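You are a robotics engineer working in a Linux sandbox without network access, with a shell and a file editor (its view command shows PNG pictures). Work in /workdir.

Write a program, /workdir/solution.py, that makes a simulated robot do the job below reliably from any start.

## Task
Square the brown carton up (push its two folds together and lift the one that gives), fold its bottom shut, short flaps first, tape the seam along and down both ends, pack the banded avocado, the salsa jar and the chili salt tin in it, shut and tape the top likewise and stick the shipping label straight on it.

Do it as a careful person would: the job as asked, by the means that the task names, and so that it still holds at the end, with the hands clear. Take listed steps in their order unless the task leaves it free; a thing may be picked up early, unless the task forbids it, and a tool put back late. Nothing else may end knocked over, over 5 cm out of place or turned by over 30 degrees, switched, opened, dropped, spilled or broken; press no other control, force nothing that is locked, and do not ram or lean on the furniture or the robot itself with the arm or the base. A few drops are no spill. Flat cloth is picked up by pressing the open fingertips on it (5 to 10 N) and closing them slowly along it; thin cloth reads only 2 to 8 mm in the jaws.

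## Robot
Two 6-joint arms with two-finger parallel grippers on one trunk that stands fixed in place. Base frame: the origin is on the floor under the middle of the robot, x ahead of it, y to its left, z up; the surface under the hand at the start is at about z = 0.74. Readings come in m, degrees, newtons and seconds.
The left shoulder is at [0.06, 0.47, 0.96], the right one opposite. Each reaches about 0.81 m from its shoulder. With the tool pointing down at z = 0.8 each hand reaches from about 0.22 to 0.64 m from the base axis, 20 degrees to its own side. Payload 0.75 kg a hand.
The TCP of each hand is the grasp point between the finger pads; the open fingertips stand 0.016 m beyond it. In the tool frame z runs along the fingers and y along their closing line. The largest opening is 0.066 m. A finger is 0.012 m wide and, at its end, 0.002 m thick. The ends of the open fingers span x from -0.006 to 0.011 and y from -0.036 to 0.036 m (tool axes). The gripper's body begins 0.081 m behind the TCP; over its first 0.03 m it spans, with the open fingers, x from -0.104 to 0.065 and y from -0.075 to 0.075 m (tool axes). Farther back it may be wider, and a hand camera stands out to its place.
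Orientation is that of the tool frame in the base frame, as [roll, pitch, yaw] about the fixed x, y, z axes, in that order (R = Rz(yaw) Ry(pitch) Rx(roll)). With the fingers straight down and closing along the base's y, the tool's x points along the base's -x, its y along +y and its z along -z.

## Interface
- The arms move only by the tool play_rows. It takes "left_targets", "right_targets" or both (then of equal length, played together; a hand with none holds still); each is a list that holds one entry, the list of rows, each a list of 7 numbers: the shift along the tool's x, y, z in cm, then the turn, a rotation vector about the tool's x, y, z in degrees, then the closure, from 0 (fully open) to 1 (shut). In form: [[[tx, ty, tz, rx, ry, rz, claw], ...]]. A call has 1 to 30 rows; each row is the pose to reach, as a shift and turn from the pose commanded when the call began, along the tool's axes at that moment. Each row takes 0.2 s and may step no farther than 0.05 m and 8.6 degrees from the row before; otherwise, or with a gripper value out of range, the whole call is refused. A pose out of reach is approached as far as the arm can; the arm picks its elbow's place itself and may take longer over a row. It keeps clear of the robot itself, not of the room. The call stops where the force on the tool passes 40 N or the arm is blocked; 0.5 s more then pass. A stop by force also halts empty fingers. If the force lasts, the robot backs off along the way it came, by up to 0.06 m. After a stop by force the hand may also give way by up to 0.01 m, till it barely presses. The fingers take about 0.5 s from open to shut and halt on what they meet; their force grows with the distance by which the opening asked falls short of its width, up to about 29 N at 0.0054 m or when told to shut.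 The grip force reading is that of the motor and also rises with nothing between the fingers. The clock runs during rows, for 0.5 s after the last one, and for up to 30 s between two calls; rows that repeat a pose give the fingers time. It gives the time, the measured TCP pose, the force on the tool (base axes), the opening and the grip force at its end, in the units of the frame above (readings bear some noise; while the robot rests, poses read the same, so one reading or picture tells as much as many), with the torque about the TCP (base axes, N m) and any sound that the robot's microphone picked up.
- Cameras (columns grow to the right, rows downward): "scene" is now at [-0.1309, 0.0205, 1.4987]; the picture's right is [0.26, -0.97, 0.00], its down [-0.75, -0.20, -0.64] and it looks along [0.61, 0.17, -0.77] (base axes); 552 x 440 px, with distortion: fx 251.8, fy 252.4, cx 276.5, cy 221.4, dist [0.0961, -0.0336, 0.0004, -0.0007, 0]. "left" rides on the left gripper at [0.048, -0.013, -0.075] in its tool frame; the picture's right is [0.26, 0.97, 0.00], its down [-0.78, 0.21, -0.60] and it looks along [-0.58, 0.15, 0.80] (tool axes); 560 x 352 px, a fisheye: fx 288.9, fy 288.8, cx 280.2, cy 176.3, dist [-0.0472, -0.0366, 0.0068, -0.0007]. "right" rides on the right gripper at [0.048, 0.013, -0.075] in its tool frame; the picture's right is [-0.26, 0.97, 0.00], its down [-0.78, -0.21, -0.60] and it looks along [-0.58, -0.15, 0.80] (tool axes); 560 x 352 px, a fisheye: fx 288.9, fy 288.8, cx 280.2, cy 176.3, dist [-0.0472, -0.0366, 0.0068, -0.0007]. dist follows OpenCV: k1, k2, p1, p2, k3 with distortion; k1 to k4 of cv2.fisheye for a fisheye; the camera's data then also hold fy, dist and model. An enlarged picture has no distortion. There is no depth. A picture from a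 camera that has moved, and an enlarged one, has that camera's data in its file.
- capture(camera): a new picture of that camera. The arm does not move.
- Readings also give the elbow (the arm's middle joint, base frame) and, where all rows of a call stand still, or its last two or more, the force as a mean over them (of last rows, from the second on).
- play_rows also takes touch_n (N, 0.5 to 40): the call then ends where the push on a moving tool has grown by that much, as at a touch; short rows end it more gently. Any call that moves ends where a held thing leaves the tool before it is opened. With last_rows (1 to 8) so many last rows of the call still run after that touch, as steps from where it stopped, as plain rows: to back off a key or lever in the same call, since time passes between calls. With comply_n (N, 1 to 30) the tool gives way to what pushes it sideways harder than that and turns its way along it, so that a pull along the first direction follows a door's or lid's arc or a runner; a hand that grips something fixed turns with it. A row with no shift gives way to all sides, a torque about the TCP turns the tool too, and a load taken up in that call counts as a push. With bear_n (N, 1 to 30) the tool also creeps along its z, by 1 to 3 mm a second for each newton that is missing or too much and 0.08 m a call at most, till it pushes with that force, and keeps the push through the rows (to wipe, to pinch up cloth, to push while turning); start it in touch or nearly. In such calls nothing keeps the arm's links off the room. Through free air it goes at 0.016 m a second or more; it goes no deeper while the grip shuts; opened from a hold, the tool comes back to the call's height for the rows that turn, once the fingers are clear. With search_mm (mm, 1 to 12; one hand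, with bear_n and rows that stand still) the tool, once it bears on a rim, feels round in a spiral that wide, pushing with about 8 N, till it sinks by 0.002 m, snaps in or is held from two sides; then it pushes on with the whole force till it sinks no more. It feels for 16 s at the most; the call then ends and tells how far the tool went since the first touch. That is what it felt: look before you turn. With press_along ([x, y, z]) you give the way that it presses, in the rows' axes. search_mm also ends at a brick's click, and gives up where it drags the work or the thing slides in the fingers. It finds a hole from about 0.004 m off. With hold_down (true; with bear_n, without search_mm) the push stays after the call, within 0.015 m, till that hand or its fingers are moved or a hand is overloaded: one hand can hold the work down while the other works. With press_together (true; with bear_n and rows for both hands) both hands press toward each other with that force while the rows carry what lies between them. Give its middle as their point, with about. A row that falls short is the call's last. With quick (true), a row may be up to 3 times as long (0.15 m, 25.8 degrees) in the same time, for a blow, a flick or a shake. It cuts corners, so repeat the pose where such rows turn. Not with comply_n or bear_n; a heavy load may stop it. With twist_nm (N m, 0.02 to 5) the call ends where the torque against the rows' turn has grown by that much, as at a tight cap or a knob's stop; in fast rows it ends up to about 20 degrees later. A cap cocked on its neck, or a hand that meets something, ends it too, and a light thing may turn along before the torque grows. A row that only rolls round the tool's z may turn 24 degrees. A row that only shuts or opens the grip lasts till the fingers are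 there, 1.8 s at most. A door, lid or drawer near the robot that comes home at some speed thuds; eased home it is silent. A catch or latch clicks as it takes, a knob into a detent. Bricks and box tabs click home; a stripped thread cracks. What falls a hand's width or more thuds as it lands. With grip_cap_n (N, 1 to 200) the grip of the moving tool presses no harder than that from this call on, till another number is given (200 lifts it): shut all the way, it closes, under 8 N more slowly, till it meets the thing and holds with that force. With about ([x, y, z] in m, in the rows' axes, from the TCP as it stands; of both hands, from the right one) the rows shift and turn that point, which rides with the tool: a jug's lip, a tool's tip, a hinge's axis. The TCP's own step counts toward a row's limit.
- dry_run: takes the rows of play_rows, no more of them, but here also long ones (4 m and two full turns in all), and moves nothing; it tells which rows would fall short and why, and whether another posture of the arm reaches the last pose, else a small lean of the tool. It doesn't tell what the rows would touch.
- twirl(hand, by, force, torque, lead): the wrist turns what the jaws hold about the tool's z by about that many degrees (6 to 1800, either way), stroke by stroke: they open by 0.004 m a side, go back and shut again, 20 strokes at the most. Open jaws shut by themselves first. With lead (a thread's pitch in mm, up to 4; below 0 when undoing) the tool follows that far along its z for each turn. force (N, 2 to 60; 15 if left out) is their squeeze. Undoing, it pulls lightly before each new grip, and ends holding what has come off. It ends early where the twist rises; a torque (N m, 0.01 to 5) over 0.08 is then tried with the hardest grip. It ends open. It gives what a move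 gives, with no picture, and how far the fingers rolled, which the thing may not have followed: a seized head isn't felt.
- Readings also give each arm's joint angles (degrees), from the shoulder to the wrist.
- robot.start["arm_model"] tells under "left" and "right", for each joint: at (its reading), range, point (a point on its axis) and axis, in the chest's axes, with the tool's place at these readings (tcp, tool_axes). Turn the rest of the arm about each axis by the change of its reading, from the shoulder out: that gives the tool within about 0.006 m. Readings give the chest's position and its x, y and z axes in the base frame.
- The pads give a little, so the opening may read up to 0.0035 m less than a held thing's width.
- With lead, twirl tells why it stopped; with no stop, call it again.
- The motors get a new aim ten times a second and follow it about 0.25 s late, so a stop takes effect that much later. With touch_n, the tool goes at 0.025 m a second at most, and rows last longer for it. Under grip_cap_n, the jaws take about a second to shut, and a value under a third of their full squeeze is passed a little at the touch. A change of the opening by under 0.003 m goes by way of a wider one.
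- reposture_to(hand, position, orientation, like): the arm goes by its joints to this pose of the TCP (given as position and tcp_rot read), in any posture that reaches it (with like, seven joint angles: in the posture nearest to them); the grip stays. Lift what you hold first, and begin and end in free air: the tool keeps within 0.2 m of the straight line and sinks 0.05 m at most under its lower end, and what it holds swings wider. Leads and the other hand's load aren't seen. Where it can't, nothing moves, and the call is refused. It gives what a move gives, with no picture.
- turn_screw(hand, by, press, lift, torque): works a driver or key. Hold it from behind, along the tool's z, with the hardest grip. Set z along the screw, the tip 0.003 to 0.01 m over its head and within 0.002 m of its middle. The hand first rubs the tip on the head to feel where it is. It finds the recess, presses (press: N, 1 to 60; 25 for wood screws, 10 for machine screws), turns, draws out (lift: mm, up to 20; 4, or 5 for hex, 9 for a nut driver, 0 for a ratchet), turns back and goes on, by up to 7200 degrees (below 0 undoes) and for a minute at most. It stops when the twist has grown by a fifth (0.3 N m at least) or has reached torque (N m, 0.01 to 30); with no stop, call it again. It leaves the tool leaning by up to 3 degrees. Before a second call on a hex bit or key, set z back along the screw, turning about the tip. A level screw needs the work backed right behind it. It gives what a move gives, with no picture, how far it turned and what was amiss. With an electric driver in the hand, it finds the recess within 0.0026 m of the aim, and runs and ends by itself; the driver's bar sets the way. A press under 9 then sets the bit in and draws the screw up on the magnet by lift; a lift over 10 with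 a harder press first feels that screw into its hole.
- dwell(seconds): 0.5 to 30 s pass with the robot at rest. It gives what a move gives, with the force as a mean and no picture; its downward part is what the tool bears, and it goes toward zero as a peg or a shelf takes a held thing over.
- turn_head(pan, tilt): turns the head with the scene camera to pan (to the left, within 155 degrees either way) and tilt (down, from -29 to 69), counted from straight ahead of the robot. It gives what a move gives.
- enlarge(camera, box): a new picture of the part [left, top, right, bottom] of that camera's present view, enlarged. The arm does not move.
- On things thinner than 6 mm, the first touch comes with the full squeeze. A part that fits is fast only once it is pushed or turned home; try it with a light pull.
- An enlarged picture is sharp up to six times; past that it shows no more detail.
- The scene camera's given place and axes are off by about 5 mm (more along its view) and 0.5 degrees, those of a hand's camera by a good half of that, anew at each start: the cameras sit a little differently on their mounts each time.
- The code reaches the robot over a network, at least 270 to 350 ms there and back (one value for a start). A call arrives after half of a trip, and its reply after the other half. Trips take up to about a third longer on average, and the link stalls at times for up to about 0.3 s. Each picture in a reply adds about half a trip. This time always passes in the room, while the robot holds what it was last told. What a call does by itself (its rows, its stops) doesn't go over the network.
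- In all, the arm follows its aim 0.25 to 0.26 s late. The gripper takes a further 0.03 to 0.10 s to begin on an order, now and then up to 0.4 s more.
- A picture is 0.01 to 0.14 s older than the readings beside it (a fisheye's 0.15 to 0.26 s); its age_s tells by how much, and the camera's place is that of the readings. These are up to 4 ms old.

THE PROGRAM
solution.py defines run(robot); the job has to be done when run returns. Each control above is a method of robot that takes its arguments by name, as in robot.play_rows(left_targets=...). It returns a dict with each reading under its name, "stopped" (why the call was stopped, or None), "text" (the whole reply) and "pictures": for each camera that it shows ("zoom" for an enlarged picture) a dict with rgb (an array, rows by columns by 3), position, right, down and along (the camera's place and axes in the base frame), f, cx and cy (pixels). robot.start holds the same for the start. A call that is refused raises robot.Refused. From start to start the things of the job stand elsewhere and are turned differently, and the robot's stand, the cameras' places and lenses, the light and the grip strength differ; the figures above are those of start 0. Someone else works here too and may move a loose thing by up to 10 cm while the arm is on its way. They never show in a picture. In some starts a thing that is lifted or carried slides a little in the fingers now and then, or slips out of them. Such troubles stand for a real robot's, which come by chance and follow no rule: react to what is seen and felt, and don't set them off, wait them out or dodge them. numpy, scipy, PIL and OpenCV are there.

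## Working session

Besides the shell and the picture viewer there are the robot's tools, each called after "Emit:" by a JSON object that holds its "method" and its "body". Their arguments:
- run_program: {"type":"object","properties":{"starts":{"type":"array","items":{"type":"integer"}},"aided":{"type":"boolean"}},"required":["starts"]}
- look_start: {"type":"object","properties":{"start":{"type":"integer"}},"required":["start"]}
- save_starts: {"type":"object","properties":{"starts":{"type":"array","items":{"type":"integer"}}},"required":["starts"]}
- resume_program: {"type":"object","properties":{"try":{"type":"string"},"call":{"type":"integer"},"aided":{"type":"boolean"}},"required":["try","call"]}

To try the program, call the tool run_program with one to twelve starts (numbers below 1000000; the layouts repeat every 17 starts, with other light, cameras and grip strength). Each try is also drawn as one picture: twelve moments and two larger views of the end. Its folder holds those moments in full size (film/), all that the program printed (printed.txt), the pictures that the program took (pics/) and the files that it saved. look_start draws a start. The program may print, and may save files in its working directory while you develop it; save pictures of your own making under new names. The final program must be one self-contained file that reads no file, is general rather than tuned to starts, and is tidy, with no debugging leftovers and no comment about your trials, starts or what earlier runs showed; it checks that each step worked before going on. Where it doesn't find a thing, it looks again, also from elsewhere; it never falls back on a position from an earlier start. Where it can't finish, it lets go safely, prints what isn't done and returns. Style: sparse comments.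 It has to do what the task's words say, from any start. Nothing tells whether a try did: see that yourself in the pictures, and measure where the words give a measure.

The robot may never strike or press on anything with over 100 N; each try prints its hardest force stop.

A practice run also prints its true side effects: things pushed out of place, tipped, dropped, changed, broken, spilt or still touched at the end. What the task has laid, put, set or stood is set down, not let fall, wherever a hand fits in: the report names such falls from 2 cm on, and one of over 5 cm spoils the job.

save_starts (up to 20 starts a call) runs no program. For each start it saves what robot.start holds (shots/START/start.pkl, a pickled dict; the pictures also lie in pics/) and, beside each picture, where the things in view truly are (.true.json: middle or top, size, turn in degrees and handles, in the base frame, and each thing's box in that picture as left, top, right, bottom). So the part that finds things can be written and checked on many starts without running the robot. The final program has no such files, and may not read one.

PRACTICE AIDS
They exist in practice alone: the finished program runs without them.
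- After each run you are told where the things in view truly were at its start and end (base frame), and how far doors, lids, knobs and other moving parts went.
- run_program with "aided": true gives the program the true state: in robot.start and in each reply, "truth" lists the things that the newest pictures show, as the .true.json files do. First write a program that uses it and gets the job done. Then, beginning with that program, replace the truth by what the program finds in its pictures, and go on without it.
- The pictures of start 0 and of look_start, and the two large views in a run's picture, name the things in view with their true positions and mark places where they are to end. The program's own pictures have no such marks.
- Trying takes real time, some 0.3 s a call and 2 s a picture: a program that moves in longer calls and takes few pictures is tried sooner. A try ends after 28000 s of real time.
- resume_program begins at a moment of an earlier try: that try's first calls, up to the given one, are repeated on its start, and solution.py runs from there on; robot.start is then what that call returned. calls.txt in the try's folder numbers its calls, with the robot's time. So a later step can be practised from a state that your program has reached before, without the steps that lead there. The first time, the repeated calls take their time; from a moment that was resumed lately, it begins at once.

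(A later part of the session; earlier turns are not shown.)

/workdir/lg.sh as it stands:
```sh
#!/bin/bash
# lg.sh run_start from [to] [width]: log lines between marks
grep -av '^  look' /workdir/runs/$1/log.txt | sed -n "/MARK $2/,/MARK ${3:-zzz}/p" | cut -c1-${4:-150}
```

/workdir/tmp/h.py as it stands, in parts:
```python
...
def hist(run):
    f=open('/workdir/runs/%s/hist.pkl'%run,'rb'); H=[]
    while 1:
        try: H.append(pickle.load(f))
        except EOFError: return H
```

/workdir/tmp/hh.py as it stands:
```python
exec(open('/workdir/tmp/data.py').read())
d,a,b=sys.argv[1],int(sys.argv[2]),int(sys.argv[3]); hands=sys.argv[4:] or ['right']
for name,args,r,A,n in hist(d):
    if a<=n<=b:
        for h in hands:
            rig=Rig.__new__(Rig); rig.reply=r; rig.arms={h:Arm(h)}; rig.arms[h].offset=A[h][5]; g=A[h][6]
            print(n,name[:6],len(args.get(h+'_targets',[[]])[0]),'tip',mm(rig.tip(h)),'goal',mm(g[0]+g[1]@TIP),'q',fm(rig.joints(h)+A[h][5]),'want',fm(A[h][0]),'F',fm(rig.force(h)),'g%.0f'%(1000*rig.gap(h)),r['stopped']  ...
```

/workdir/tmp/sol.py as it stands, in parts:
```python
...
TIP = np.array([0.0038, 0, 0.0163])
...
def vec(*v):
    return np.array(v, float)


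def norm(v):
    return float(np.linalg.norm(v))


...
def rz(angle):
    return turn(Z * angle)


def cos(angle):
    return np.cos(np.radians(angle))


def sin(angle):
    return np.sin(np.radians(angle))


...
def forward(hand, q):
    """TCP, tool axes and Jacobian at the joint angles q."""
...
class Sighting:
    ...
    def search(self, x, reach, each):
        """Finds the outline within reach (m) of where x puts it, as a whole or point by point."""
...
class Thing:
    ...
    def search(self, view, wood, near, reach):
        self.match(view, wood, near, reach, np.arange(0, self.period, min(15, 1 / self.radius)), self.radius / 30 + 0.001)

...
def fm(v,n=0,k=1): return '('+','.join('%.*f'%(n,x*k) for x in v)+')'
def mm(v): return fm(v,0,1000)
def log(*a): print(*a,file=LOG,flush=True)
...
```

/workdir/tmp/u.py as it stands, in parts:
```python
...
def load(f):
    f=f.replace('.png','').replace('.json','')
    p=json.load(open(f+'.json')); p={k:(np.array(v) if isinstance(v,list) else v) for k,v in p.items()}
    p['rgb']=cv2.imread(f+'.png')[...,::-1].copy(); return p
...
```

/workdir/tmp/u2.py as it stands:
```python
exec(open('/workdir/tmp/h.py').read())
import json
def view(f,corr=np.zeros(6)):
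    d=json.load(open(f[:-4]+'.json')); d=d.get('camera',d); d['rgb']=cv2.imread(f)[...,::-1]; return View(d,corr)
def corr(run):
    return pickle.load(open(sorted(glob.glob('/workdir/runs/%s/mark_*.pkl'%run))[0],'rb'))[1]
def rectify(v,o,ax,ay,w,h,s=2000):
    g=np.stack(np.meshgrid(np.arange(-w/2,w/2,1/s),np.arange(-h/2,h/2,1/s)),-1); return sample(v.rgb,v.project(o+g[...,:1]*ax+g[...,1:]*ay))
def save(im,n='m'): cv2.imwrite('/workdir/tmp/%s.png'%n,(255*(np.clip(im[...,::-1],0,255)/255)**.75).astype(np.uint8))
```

View /workdir/tmp/m.png

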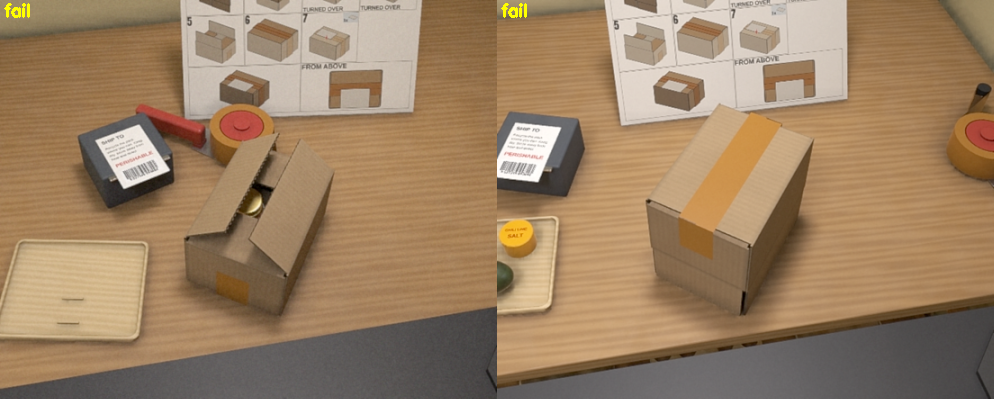

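```bash
cd /workdir; ./lg.sh 083_start87 cal square_up 150 | head -70;  ./lg.sh 083_start87 fold_bottom tape_bottom 150 | tail -6; head -1 runs/083_start87/log.txt; grep -a 'pinch' runs/08[0-3]*/log.txt | grep -a 'r(4[0-9][0-9],-2[0-9][0-9],7[67]' | cut -c6-75
```

```text
MARK cal call 56 t 56 21:01:52
  plan -1 (370,-190,750) -0.03
  pinch 21.7 r(437,-447,759)e(2,-0,-0)F(-6,-0,2) C(379,-45,742) y-72 t0 w=2
  release r(402,-640,758)e(3,-2,2)F(-0,-2,-3) C(379,-45,742) y-72 t0
  plan 15 (402,-113,750) 0
  feel True l(348,63,744)e(1,0,-0)F(4,-6,-5) C(379,-45,742) y-72 t0 w=2
  feel True r(458,-291,747)e(1,-2,1)F(9,2,-7) C(379,-45,742) y-72 t0 w=2
  feel True r(447,-262,751)e(-4,8,1)F(9,2,-5) C(375,-36,742) y-73 t0 w=2
  close_in l(347,65,744)e(-0,2,-0)F(-0,-0,26) r(447,-262,751)e(-4,8,1)F(9,2,-5) C(375,-36,742) y-73 t0 w=2
  lift8 l(345,71,744)e(-2,6,-0)F(-0,3,20) r(443,-251,770)e(-4,5,0)F(10,-11,-7) C(373,-29,747) y-72 t3 w=2
  lift34 l(345,72,744)e(-1,7,-0)F(-10,22,3) r(444,-241,831)e(4,-6,2)F(5,-15,-3) C(375,-26,765) y-72 t13 w=2
   #119 stopped in row 6 (right hand): the arm was blocked (hand on something outside); the commanded pose is now the measured one
  lift90 l(351,66,754)e(0,0,0)F(3,-3,0) r(453,-242,858)e(0,0,0)F(2,1,3) C(384,-34,742) y-71 t0 w=2
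  overbend l(291,470,1064)e(-3,0,2)F(1,-1,0) r(435,-213,944)e(1,1,4)F(2,1,-5) C(384,-34,742) y-71 t0 w=2
  open_flat True
  carton (329,-47,814) y-72.3 s7.1 (3,3,3,6) 0.34  | 
  carton (264,-50,814) y-72.6 s-10.8 (-1,-6,-1,-2) 0.29  | 
  carton (267,-35,814) y-73.1 s-22.1 (-2,-1,1,-2) 0.29  | 
  carton (352,-2,814) y-95.3 s-12.6 (-6,-3,-0,0) 0.27  | 
  carton (352,-5,814) y-101.6 s-16.9 (-1,0,3,1) 0.30  | 
  carton (310,76,814) y-127.2 s-13.6 (-2,3,0,2) 0.24  | 
  carton (295,80,814) y-136.4 s-16.0 (-4,-3,-0,-1) 0.28  | 
  plan 10 (410,-110,750) 0
  feel True r(407,-99,756)e(-1,2,0)F(5,7,-2) C(384,-34,742) y-71 t0 w=2
  drag l(291,471,1065)e(-4,1,2)F(-1,-0,-1) r(294,-469,1062)e(-0,1,-0)F(6,0,2) C(385,-43,742) y-71 t0
  plan 11 (410,-111,750) 0
  feel True l(353,64,745)e(1,1,0)F(6,-7,-4) C(385,-43,742) y-71 t0 w=2
  feel True r(467,-287,747)e(-1,-1,0)F(10,2,-4) C(385,-43,742) y-71 t0 w=2
  feel True r(455,-259,751)e(-7,7,0)F(6,2,-3) C(382,-34,742) y-72 t0 w=2
  close_in l(353,66,744)e(0,2,0)F(-2,2,27) r(455,-259,751)e(-7,7,0)F(6,2,-3) C(382,-34,742) y-72 t0 w=2
  lift8 l(351,73,744)e(-1,6,-0)F(-1,4,21) r(451,-249,770)e(-6,4,-0)F(13,-12,-6) C(381,-27,747) y-72 t3 w=2
  lift34 l(352,73,744)e(-0,6,-0)F(-12,22,5) r(454,-239,829)e(4,-7,1)F(6,-16,-3) C(383,-24,765) y-71 t13 w=2
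   #184 stopped in row 5 (right hand): the arm was blocked (hand on something outside); the commanded pose is now the measured one
  lift90 l(358,69,752)e(0,0,0)F(2,-2,0) r(459,-242,848)e(0,0,0)F(-1,-1,2) C(389,-29,766) y-71 t13 w=2
  overbend l(291,470,1065)e(-3,0,2)F(2,0,1) r(445,-214,943)e(1,-3,2)F(2,0,-5) C(390,-31,742) y-72 t0 w=2
  open_flat True
  carton (336,-44,814) y-72.3 s6.9 (-0,4,3,4) 0.34  | 
  carton (265,-57,814) y-58.5 s-2.3 (3,3,4,-2) 0.29  | 
  carton (267,-59,814) y-58.9 s1.0 (3,3,5,3) 0.22  | 
  carton (355,-1,814) y-98.4 s-13.7 (3,4,2,-2) 0.28  | 
  carton (358,-3,814) y-100.7 s-14.3 (1,3,3,3) 0.33  | 
  carton (308,77,814) y-128.8 s-14.5 (-4,1,0,3) 0.25  | 
  carton (295,80,814) y-136.9 s-16.2 (-4,-3,0,-4) 0.29  | 
  plan 10 (410,-110,750) 0
  feel True r(416,-97,756)e(2,2,0)F(7,8,-2) C(391,-30,742) y-72 t0 w=2
  drag l(291,470,1065)e(-3,1,3)F(-0,1,-0) r(295,-470,1064)e(1,-0,2)F(6,0,4) C(385,-41,742) y-72 t0
  plan 10 (408,-109,750) 0
  feel True l(354,68,745)e(1,1,0)F(4,-7,-4) C(385,-41,742) y-72 t0 w=2
  feel True r(464,-284,747)e(1,0,0)F(10,2,-5) C(385,-41,742) y-72 t0 w=2
  feel True r(453,-257,751)e(-4,8,1)F(8,2,-4) C(381,-31,742) y-73 t0 w=2
  close_in l(354,70,744)e(0,3,-0)F(-0,1,28) r(453,-257,751)e(-4,8,1)F(8,2,-4) C(381,-31,742) y-73 t0 w=2
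  lift8 l(353,76,744)e(-1,6,0)F(-1,2,20) r(449,-247,769)e(-3,5,-1)F(13,-11,-6) C(381,-24,747) y-73 t3 w=2
  lift34 l(356,77,745)e(2,7,0)F(-4,15,0) r(452,-238,828)e(6,-7,-1)F(6,-17,-1) C(385,-21,765) y-72 t13 w=2
   #251 stopped in row 6 (right hand): the arm was blocked (hand on something outside); the commanded pose is now the measured one
  lift90 l(362,73,753)e(0,0,0)F(4,-4,-0) r(459,-238,853)e(0,0,0)F(2,-0,3) C(393,-27,747) y-72 t1 w=2
  overbend l(289,471,1063)e(-6,1,1)F(2,-0,0) r(441,-210,938)e(1,0,-2)F(1,2,-5) C(393,-27,742) y-72 t0 w=2
  open_flat True
  carton (338,-41,814) y-73.0 s6.3 (-1,6,2,4) 0.34  | 
  carton (305,-46,814) y-80.7 s-5.5 (1,3,2,-6) 0.16  | 
  carton (279,-46,814) y-73.8 s-6.9 (-1,3,-1,5) 0.31  | 
  carton (351,1,814) y-96.2 s-12.7 (1,4,2,4) 0.30  | 
  carton (360,-1,814) y-98.4 s-13.5 (-4,2,2,3) 0.32  | 
  carton (316,78,814) y-127.2 s-15.4 (-4,2,1,-0) 0.24  | 
  carton (286,81,814) y-141.0 s-14.4 (-3,-3,-5,3) 0.36  | 
  plan 13 (420,-110,750) -0.03
  feel True r(416,-94,756)e(-0,1,0)F(7,7,-2) C(392,-27,742) y-72 t0 w=2
  drag l(288,471,1063)e(-6,2,1)F(0,-0,-0) r(293,-470,1064)e(-1,-0,2)F(6,-0,3) C(394,-44,742) y-72 t0
  plan 15 (417,-113,750) -0.03
  feel True l(336,54,745)e(1,-0,0)F(6,-8,-4) C(394,-44,742) y-72 t0 w=2
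  feel True r(442,-298,747)e(-0,-1,1)F(10,0,-3) C(394,-44,742) y-72 t0 w=2
  run_tape True
  release r(411,-637,759)e(6,1,2)F(-0,0,-1) C(350,-213,861) y-34 t90
  carton (389,-155,912) y-34.1 s-4.3 (86,58,86,27) 0.41 err(-2,-1) y+0.0 |  fb=90 rb=90 w=89 lb=90 kb=90
  carton (391,-156,912) y-34.3 s-2.7 (90,90,90,90) 0.49 err(0,-2) y-0.1 |  fb=90 rb=90 w=89 lb=90 kb=90
  tape_shows True
MARK tape_bottom call 464 t 994 21:21:30
  look tray (406,212,753) y85 0.57 err(3,0) y-0
080_start34/log.txt:  pinch 2.2 r(405,-270,772)e(8,-8,4)F(4,-2,0) C(32
080_start34/log.txt:  pinch 2.4 r(408,-265,770)e(5,-8,3)F(6,-1,-2) C(3
080_start35/log.txt:  pinch 0.0 r(422,-294,773)e(9,-9,6)F(1,-3,-0) C(3
080_start35/log.txt:  pinch 2.5 r(400,-291,769)e(5,-6,1)F(-2,-2,0) C(3
080_start37/log.txt:  pinch 0.0 r(408,-267,773)e(10,-8,6)F(-5,-4,2) C(
081_start43/log.txt:  pinch 2.3 r(421,-272,768)e(5,-7,-0)F(1,-3,-0) C(
081_start45/log.txt:  pinch 0.0 r(434,-263,775)e(10,-7,7)F(3,-4,1) C(3
081_start45/log.txt:  pinch 2.2 r(422,-262,770)e(10,-9,2)F(3,-3,-0) C(
081_start45/log.txt:  pinch 2.5 r(423,-254,769)e(6,-7,1)F(-2,-3,0) C(3
081_start46/log.txt:  pinch 0.0 r(433,-269,771)e(8,-9,3)F(-4,-2,-1) C(
081_start46/log.txt:  pinch 2.2 r(429,-262,765)e(5,-8,-3)F(-6,-3,-1) C
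081_start47/log.txt:  pinch 0.0 r(429,-280,774)e(9,-8,7)F(-0,-3,2) C(3
081_start47/log.txt:  pinch 2.3 r(412,-276,770)e(6,-8,2)F(0,-3,0) C(34
081_start48/log.txt:  pinch 2.3 r(415,-261,767)e(3,-7,-1)F(-1,-3,0) C(
081_start49/log.txt:  pinch 2.3 r(438,-279,769)e(5,-8,1)F(7,-2,0) C(36
081_start50/log.txt:  pinch 0.0 r(425,-267,774)e(8,-7,6)F(-7,-4,1) C(3
081_start50/log.txt:  pinch 2.5 r(408,-263,766)e(4,-6,-2)F(2,-1,1) C(3
081_start56/log.txt:  pinch 0.0 r(436,-279,775)e(8,-8,8)F(-3,-3,2) C(3
081_start56/log.txt:  pinch 2.3 r(418,-275,768)e(3,-6,-0)F(-6,-3,-1) C
082_start57/log.txt:  pinch 2.3 r(419,-264,768)e(4,-5,0)F(-3,-3,-0) C(
082_start58/log.txt:  pinch 2.4 r(427,-268,768)e(4,-6,0)F(9,-0,-3) C(3
082_start60/log.txt:  pinch 2.3 r(424,-267,767)e(7,-6,-0)F(7,-1,-0) C(
082_start62/log.txt:  pinch 2.2 r(429,-269,769)e(7,-9,1)F(-4,-3,-0) C(
082_start67/log.txt:  pinch 2.4 r(426,-277,766)e(5,-7,-2)F(0,-2,0) C(3
082_start73/log.txt:  pinch 2.4 r(429,-279,765)e(4,-5,-2)F(-0,-0,-1) C
083_start76/log.txt:  pinch 2.7 r(407,-256,768)e(6,-6,0)F(-3,-3,0) C(3
083_start78/log.txt:  pinch 2.4 r(433,-268,763)e(3,-5,-5)F(1,-1,-2) C(
083_start79/log.txt:  pinch 2.2 r(406,-256,770)e(6,-8,2)F(-3,-3,-1) C(
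083_start81/log.txt:  pinch 2.4 r(434,-269,767)e(6,-7,-1)F(2,-1,-1) C(
083_start82/log.txt:  pinch 2.4 r(414,-257,771)e(8,-7,3)F(0,-3,-0) C(3
083_start84/log.txt:  pinch 0.0 r(430,-263,773)e(10,-8,5)F(-6,-3,1) C(
083_start84/log.txt:  pinch 2.4 r(413,-259,767)e(6,-6,-1)F(-3,-4,-0) C
083_start85/log.txt:  pinch 2.5 r(412,-266,767)e(4,-5,-1)F(0,-2,-1) C(
083_start86/log.txt:  pinch 2.2 r(407,-292,768)e(5,-5,-0)F(-3,-2,-0) C
083_start87/log.txt:  pinch 2.3 r(423,-267,769)e(7,-8,1)F(-3,-3,-0) C(
083_start88/log.txt:  pinch 0.0 r(416,-254,775)e(10,-9,7)F(0,-4,2) C(3
083_start88/log.txt:  pinch 2.5 r(401,-249,769)e(7,-8,1)F(-4,-4,0) C(3
083_start89/log.txt:  pinch 2.6 r(437,-273,764)e(2,-5,-3)F(-6,-2,-2) C
083_start90/log.txt:  pinch 2.3 r(426,-280,770)e(6,-7,2)F(1,-2,-1) C(3
```

```bash
cd /workdir; cat > tmp/k1.py <<'E'
exec(open('/workdir/tmp/data.py').read())
for d in sorted(glob.glob('/workdir/runs/08[123]_start*')):
    if not os.path.exists(d+'/mark_tape_bottom.pkl'): continue
    n0=pickle.load(open(d+'/mark_tape_bottom.pkl','rb'))[4]; H=[h for h in hist(d.split('/')[-1]) if n0<h[4]<n0+60]; out=[]
    for i,(name,args,r,A,n) in enumerate(H):
        q,aim,drag,trim,push,off,goal=A['right']
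        if name=='play_rows' and 'right_targets' in args and abs(norm(push[:2])-3)<.01 and abs(push[2])<.01:
            def st(h):
                T={t['name']:t for t in h[2].get('truth',[])}; c=T.get('brown carton'); j=np.delete(np.array(h[2]['right_joint angles'],float),2); p,R,_=forward('right',j+off); tip=p+R@TIP
                if not c: return None
                M=rz(c['yaw']); o=vec(*c['centre']); return o,M,(tip-o)@M,T.get('brown carton right top flap',{}).get('now'),np.array(h[2]['right_contact_force'])@M
            a,b,c=st(H[i-1]),st(H[i]),st(H[i+2])
            if a and b and c: print(d[-2:],'gap %.1f'%(H[i+2][2]['right_finger_gap']*1000),'tip',mm(b[2]-vec(.1,0,-.121)),'->',mm(c[2]-vec(.1,0,-.121)),'carton moved',mm((b[0]-a[0])@a[1]),mm((c[0]-a[0])@a[1]),'flap',a[3],b[3],c[3],'F',fm(b[4]))
E
python3 tmp/k1.py; cat > tmp/k2.py <<'E'
import re,glob,numpy as np
for d in sorted(glob.glob('runs/08[0-3]_start*')):
    L=open(d+'/log.txt',errors='ignore').read().split('\n'); out=[]
    for i,l in enumerate(L):
        if l.startswith('  lift34'):
            m=re.search(r'r\(.*?\)e\((.*?)\)F\((.*?)\).* y(-?\d+) t(\d+)(?: w=(\d+))?',l)
            e=np.array(eval(m[1]));F=np.array(eval(m[2]));y=np.radians(int(m[3]));u=np.array([np.cos(y),np.sin(y),0])
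            ml=re.search(r'l\(.*?\)e\((.*?)\)',l); el=np.array(eval(ml[1]))
            f=[re.search(r'r\(\d+,-?\d+,(\d+)\)',x)[1] for x in L[i-5:i] if x.startswith('  feel') and ' r(' in x]
            out.append('lag %.0f l %.0f F %.0f w%s z%s'%(-e@u,-el@u,F@u,m[5],'/'.join(f)))
    print(d[-2:],' | '.join(out))
E
python3 tmp/k2.py
```

```text
43 gap 2.3 tip (-9,-1,28) -> (-9,-0,27) carton moved (0,0,0) (0,0,0) flap None None None F (12,6,-5)
45 gap 0.0 tip (3,1,37) -> (4,8,35) carton moved (-5,0,0) (-11,0,0) flap None None None F (17,6,3)
45 gap 2.2 tip (-8,-3,30) -> (-7,-2,30) carton moved (0,0,0) (0,0,0) flap None None None F (11,3,-5)
45 gap 2.5 tip (-14,-5,26) -> (-11,-3,29) carton moved (0,0,0) (-1,1,0) flap None None None F (14,7,-8)
46 gap 0.0 tip (2,6,30) -> (4,2,31) carton moved (-7,-2,0) (-7,3,0) flap None None None F (11,3,-2)
46 gap 2.2 tip (-3,4,25) -> (-2,3,24) carton moved (-4,-1,0) (-4,-0,1) flap None None None F (15,8,-7)
47 gap 0.0 tip (3,3,35) -> (3,11,35) carton moved (-7,-0,0) (-12,0,0) flap None None None F (17,7,1)
47 gap 2.3 tip (-12,0,30) -> (-12,-1,30) carton moved (0,0,0) (1,1,0) flap None None None F (10,5,-4)
48 gap 2.3 tip (-0,3,27) -> (1,-1,27) carton moved (-11,1,0) (-10,5,0) flap None None None F (11,6,-6)
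49 gap 2.3 tip (-6,1,29) -> (-5,3,29) carton moved (-4,1,0) (-4,1,0) flap None None None F (12,6,-5)
50 gap 0.0 tip (7,5,35) -> (6,13,34) carton moved (-5,1,0) (-11,1,0) flap None None None F (19,7,2)
50 gap 2.5 tip (-11,2,26) -> (-9,3,26) carton moved (0,0,0) (-1,-1,0) flap None None None F (11,6,-7)
56 gap 0.0 tip (5,2,34) -> (5,11,36) carton moved (-6,-1,0) (-11,-1,0) flap None None None F (16,7,0)
56 gap 2.3 tip (-14,-1,26) -> (-12,1,28) carton moved (0,0,0) (0,0,0) flap None None None F (12,6,-9)
57 gap 2.3 tip (-15,-1,27) -> (-14,0,27) carton moved (-1,-1,0) (0,0,1) flap None None None F (10,5,-5)
58 gap 2.4 tip (-12,5,28) -> (-12,5,28) carton moved (-1,-1,0) (-1,1,0) flap None None None F (15,9,-9)
60 gap 2.3 tip (-11,-1,26) -> (-9,-0,28) carton moved (0,0,0) (-1,1,0) flap None None None F (10,5,-7)
62 gap 2.2 tip (-8,-3,29) -> (-7,-1,27) carton moved (-1,-1,0) (-2,-0,1) flap None None None F (13,6,-6)
67 gap 2.4 tip (-8,1,26) -> (-7,5,26) carton moved (0,0,0) (-1,-1,0) flap None None None F (14,9,-8)
73 gap 2.4 tip (-13,-1,24) -> (-13,-2,24) carton moved (0,0,0) (1,0,1) flap None None None F (16,9,-9)
76 gap 2.7 tip (-11,0,28) -> (-10,3,29) carton moved (0,0,0) (0,0,0) flap None None None F (10,2,-4)
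78 gap 2.4 tip (-12,2,22) -> (-9,3,22) carton moved (0,0,0) (0,0,1) flap None None None F (15,10,-8)
79 gap 2.2 tip (-10,-1,30) -> (-9,-1,30) carton moved (-1,-1,0) (-1,0,0) flap None None None F (7,2,1)
81 gap 2.4 tip (-15,-2,25) -> (-13,1,28) carton moved (1,-1,0) (1,-1,0) flap None None None F (14,8,-7)
82 gap 2.4 tip (-5,-1,32) -> (-6,-1,31) carton moved (-1,-1,0) (0,0,0) flap None None None F (11,3,-4)
84 gap 0.0 tip (8,6,33) -> (8,13,33) carton moved (-8,1,0) (-12,1,0) flap None None None F (19,9,1)
84 gap 2.4 tip (-8,3,27) -> (-8,4,28) carton moved (0,0,0) (0,0,0) flap None None None F (12,6,-5)
85 gap 2.5 tip (-9,3,27) -> (-9,3,27) carton moved (0,0,0) (0,0,0) flap None None None F (10,5,-6)
86 gap 2.2 tip (-9,10,28) -> (-9,11,28) carton moved (-1,-1,0) (0,0,0) flap None None None F (12,6,-7)
87 gap 2.3 tip (-6,-0,28) -> (-3,-1,30) carton moved (-6,1,0) (-7,3,0) flap None None None F (12,8,-8)
88 gap 0.0 tip (7,5,36) -> (7,14,35) carton moved (-6,1,0) (-13,1,0) flap None None None F (17,6,1)
88 gap 2.5 tip (-8,4,29) -> (-8,2,29) carton moved (0,0,0) (0,1,0) flap None None None F (10,4,-3)
89 gap 2.6 tip (-21,-4,24) -> (-22,-2,22) carton moved (-1,-1,0) (0,0,2) flap None None None F (8,3,-1)
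90 gap 2.3 tip (-6,0,29) -> (-6,0,30) carton moved (-1,-1,0) (-1,1,0) flap None None None F (15,7,-7)
34 lag -6 l 8 F 15 w3 z747/746
35 lag 7 l 3 F 11 w38 z747/746
37 lag 6 l 3 F 9 w38 z745/744
39 
43 lag 5 l 2 F 11 w38 z746/745
45 lag 1 l 15 F 13 w3 z743/748
46 lag 6 l 3 F 8 w38 z744/743
47 lag 5 l 5 F 15 w36 z743/743
48 lag -8 l 6 F 15 w2 z744/747 | lag -14 l 4 F 16 w2 z744/744 | lag 8 l 4 F 12 w39 z744/744
49 lag 5 l 2 F 11 w38 z745/745
50 lag -1 l 13 F 13 w2 z748/748
56 lag 7 l 5 F 10 w38 z746/745
57 lag 5 l 6 F 12 w36 z746/748
58 lag 11 l 7 F 8 w39 z745/745
60 lag 7 l 3 F 13 w38 z748/748
61 lag 6 l -0 F 8 w39 z743/745
62 lag 2 l 11 F 12 w17 z743/745
65 lag 9 l 6 F 11 w38 z747/747
67 lag 7 l 4 F 7 w39 z746/746
73 lag 5 l 4 F 14 w37 z745/745
76 lag 7 l 5 F 7 w38 z745/744
78 lag 2 l 6 F 12 w4 z745/745
79 lag 8 l 5 F 10 w37 z742/746
81 lag 7 l 4 F 14 w38 z742/742
82 lag -10 l 8 F 18 w2 z746/745 | lag 12 l 6 F 12 w40 z746/745
84 lag -4 l 11 F 16 w2 z748/751 | lag 5 l 3 F 10 w38 z748/748
85 lag 8 l 5 F 10 w38 z748/748
86 lag 6 l 2 F 11 w38 z747/747
87 lag -7 l 7 F 16 w2 z747/751 | lag -8 l 6 F 17 w2 z747/751 | lag -9 l 6 F 18 w2 z747/751 | lag 10 l 5 F 14 w39 z747/747
88 lag 8 l 5 F 11 w39 z746/746
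89 lag 6 l 4 F 18 w37 z742/742
90 lag 6 l 3 F 14 w38 z745/745
```

```bash
cd /workdir; ./lg.sh 083_start85 fold_top tape_top 125 | grep -av '^  carton\|release\|pinch' | head -52; python3 tmp/hh.py 083_start87 108 116 right
```

```text
MARK fold_top call 462 t 1121 21:24:35
  gunfit 0.85 b53 (-53,-18,-8) goal (399,-360,893) est (399,-358,893) true (399,-358,887) dR (-1,-1,0) grip (-59,-17,-5) F (-
  sight_gun True
  hold_flaps_shut l(339,-136,851)e(-5,1,1)F(-3,1,21) r(415,-387,1069)e(-1,1,-3)F(-2,0,-2) C(427,-106,792) y-31 t90 lt=90 w=89
   t goal (141,0,-50) est (138,0,-51) true (137,7,-57) dR (4,1,-0) grip (-59,-18,-6) F (-15,-1,-6) g21.7 C(427,-106,792) y-31
   #487 heard: rip
   t goal (116,0,-36) est (94,2,-39) true (109,4,-54) dR (1,-1,6) grip (-61,-16,-5) F (20,-0,-6) g23.0 C(427,-106,792) y-31 t
   #488 heard: snap, rip, rip
   t goal (86,0,26) est (85,-2,22) true (88,-1,11) dR (1,-1,2) grip (-62,-18,-4) F (17,3,-1) g21.9 C(427,-106,792) y-31 t90 l
   #489 heard: rip, rip, rip
   t goal (-10,0,12) est (-11,1,15) true (-19,-1,10) dR (0,-2,-2) grip (-60,-17,-4) F (8,3,9) g22.0 C(427,-106,792) y-31 t90 
   #491 heard: rip, rip
   t goal (-74,-0,12) est (-73,-3,5) true (-56,-6,10) dR (1,-2,6) grip (-56,-13,-3) F (-1,-8,-1) g22.6 C(427,-106,792) y-31 t
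   #492 heard: rip
   t goal (-122,-0,-7) est (-123,-1,-11) true (-123,-3,-15) dR (-1,-2,0) grip (-55,-13,-3) F (1,-10,-1) g21.7 C(427,-106,792)
   #495 heard: snap, rip, snap, rip
   t goal (-116,0,-50) est (-112,-2,-53) true (-120,1,-72) dR (-3,0,-5) grip (-57,-14,-4) F (-7,4,0) g23.0 C(427,-106,792) y-
   t goal (-116,0,-54) est (-113,1,-52) true (-128,0,-65) dR (-2,-1,-5) grip (-58,-15,-3) F (-7,13,-4) g23.0 C(427,-106,792) 
   #497 heard: snap
   t goal (-151,-0,40) est (-151,-0,38) true (-167,2,26) dR (-2,-0,-5) grip (-59,-16,-3) F (-0,2,-10) g22.8 C(427,-107,792) y
  run_tape True
  tape_shows False
  gunfit 0.86 b53 (-48,-17,-8) goal (400,-360,898) est (399,-358,897) true (396,-360,891) dR (-3,-1,0) grip (-54,-17,-5) F (-
  sight_gun True
  hold_flaps_shut l(346,-133,851)e(1,5,1)F(-4,8,23) r(417,-388,1069)e(1,1,-3)F(-0,0,-3) C(428,-109,792) y-31 t90 lt=90 w=90 f
   t goal (140,0,-50) est (138,0,-50) true (134,-4,-61) dR (-2,-1,-0) grip (-60,-17,-6) F (-14,-1,-6) g21.9 C(429,-109,792) y
   #537 heard: rip
   t goal (115,-0,-36) est (97,4,-42) true (112,3,-62) dR (0,-1,6) grip (-61,-16,-5) F (21,-0,-6) g23.2 C(429,-109,792) y-31 
   #538 heard: snap, rip
   t goal (86,0,26) est (84,1,24) true (84,4,10) dR (2,-0,1) grip (-62,-18,-5) F (16,3,-1) g21.9 C(429,-109,792) y-31 t90 lt=
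   #539 heard: rip, rip, rip, rip
   t goal (-10,0,12) est (-10,2,17) true (-29,-0,9) dR (1,-2,-6) grip (-60,-18,-4) F (7,3,10) g23.0 C(429,-109,792) y-31 t90 
   #541 heard: rip, rip
   t goal (-74,-0,12) est (-70,-4,8) true (-51,-8,10) dR (1,-3,6) grip (-55,-14,-3) F (-0,-8,0) g22.8 C(429,-109,792) y-31 t9
   #544 heard: rip, rip
   t goal (-122,-0,-7) est (-125,1,-12) true (-120,-3,-16) dR (-1,-2,1) grip (-54,-13,-3) F (1,-5,-2) g21.9 C(429,-110,792) y
   #545 heard: snap, rip, snap, rip
   t goal (-116,-0,-50) est (-113,-1,-54) true (-119,-1,-75) dR (-2,-1,-6) grip (-56,-15,-4) F (-8,5,-1) g23.0 C(429,-110,792
   t goal (-116,0,-54) est (-115,2,-52) true (-128,1,-69) dR (-2,-1,-5) grip (-58,-15,-4) F (-6,13,-3) g23.0 C(429,-110,792) 
   #547 heard: snap
   t goal (-151,-0,40) est (-150,0,38) true (-164,2,24) dR (-2,-1,-5) grip (-58,-16,-3) F (-0,2,-10) g22.8 C(429,-110,792) y-
  run_tape True
  tape_shows False
  gunfit 0.85 b53 (-49,-18,-8) goal (400,-364,897) est (399,-363,897) true (397,-365,891) dR (-3,-1,0) grip (-54,-17,-6) F (-
  sight_gun True
  hold_flaps_shut l(347,-135,851)e(-1,5,1)F(-4,6,22) r(418,-393,1070)e(1,0,-2)F(-3,-0,-4) C(430,-112,792) y-31 t90 lt=90 w=90
   t goal (141,0,-50) est (140,0,-50) true (137,-4,-56) dR (-2,-1,-0) grip (-55,-17,-6) F (-14,-1,-6) g21.7 C(430,-112,792) y
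   #588 heard: rip
   t goal (115,-0,-36) est (96,5,-40) true (113,4,-56) dR (0,-1,6) grip (-57,-16,-5) F (22,-1,-6) g23.0 C(430,-113,792) y-31 
   #589 heard: snap, rip
   t goal (85,-0,26) est (86,-2,21) true (88,-5,10) dR (-3,-1,1) grip (-57,-17,-5) F (16,2,-1) g21.9 C(430,-113,792) y-31 t90
   #590 heard: rip, rip, rip, rip
108 play_r 3 tip (451,-274,749) goal (452,-272,749) q (10,40,98,44,55,-36) want (11,40,98,44,55,-37) F (8,0,-5) g11 
109 play_r 3 tip (451,-270,748) goal (449,-264,749) q (11,40,98,44,55,-36) want (12,40,98,44,55,-36) F (9,-0,-6) g11 
110 play_r 2 tip (451,-270,749) goal (448,-260,749) q (11,40,98,44,55,-35) want (12,40,98,44,55,-36) F (8,-2,-6) g11 
111 play_r 1 tip (449,-261,752) goal (451,-270,749) q (12,40,98,44,56,-37) want (11,40,98,44,55,-36) F (-7,-2,3) g11 
112 play_r 1 tip (450,-260,751) goal (451,-270,746) q (12,40,97,44,55,-37) want (11,41,98,44,55,-37) F (-4,-2,5) g11 
113 play_r 1 tip (451,-260,750) goal (451,-270,743) q (12,41,97,44,55,-37) want (11,41,98,44,55,-37) F (-7,-3,8) g12 
114 play_r 1 tip (447,-262,751) goal (451,-270,750) q (12,40,98,44,56,-36) want (11,40,98,44,55,-36) F (9,2,-5) g11 
115 play_r 0 tip (445,-263,751) goal (451,-270,750) q (12,40,98,44,56,-36) want (11,40,98,44,55,-36) F (8,2,-5) g11 
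116 play_r 3 tip (443,-259,752) goal (451,-270,750) q (12,40,99,45,56,-36) want (11,40,98,44,55,-36) F (10,-9,-0) g12 
```

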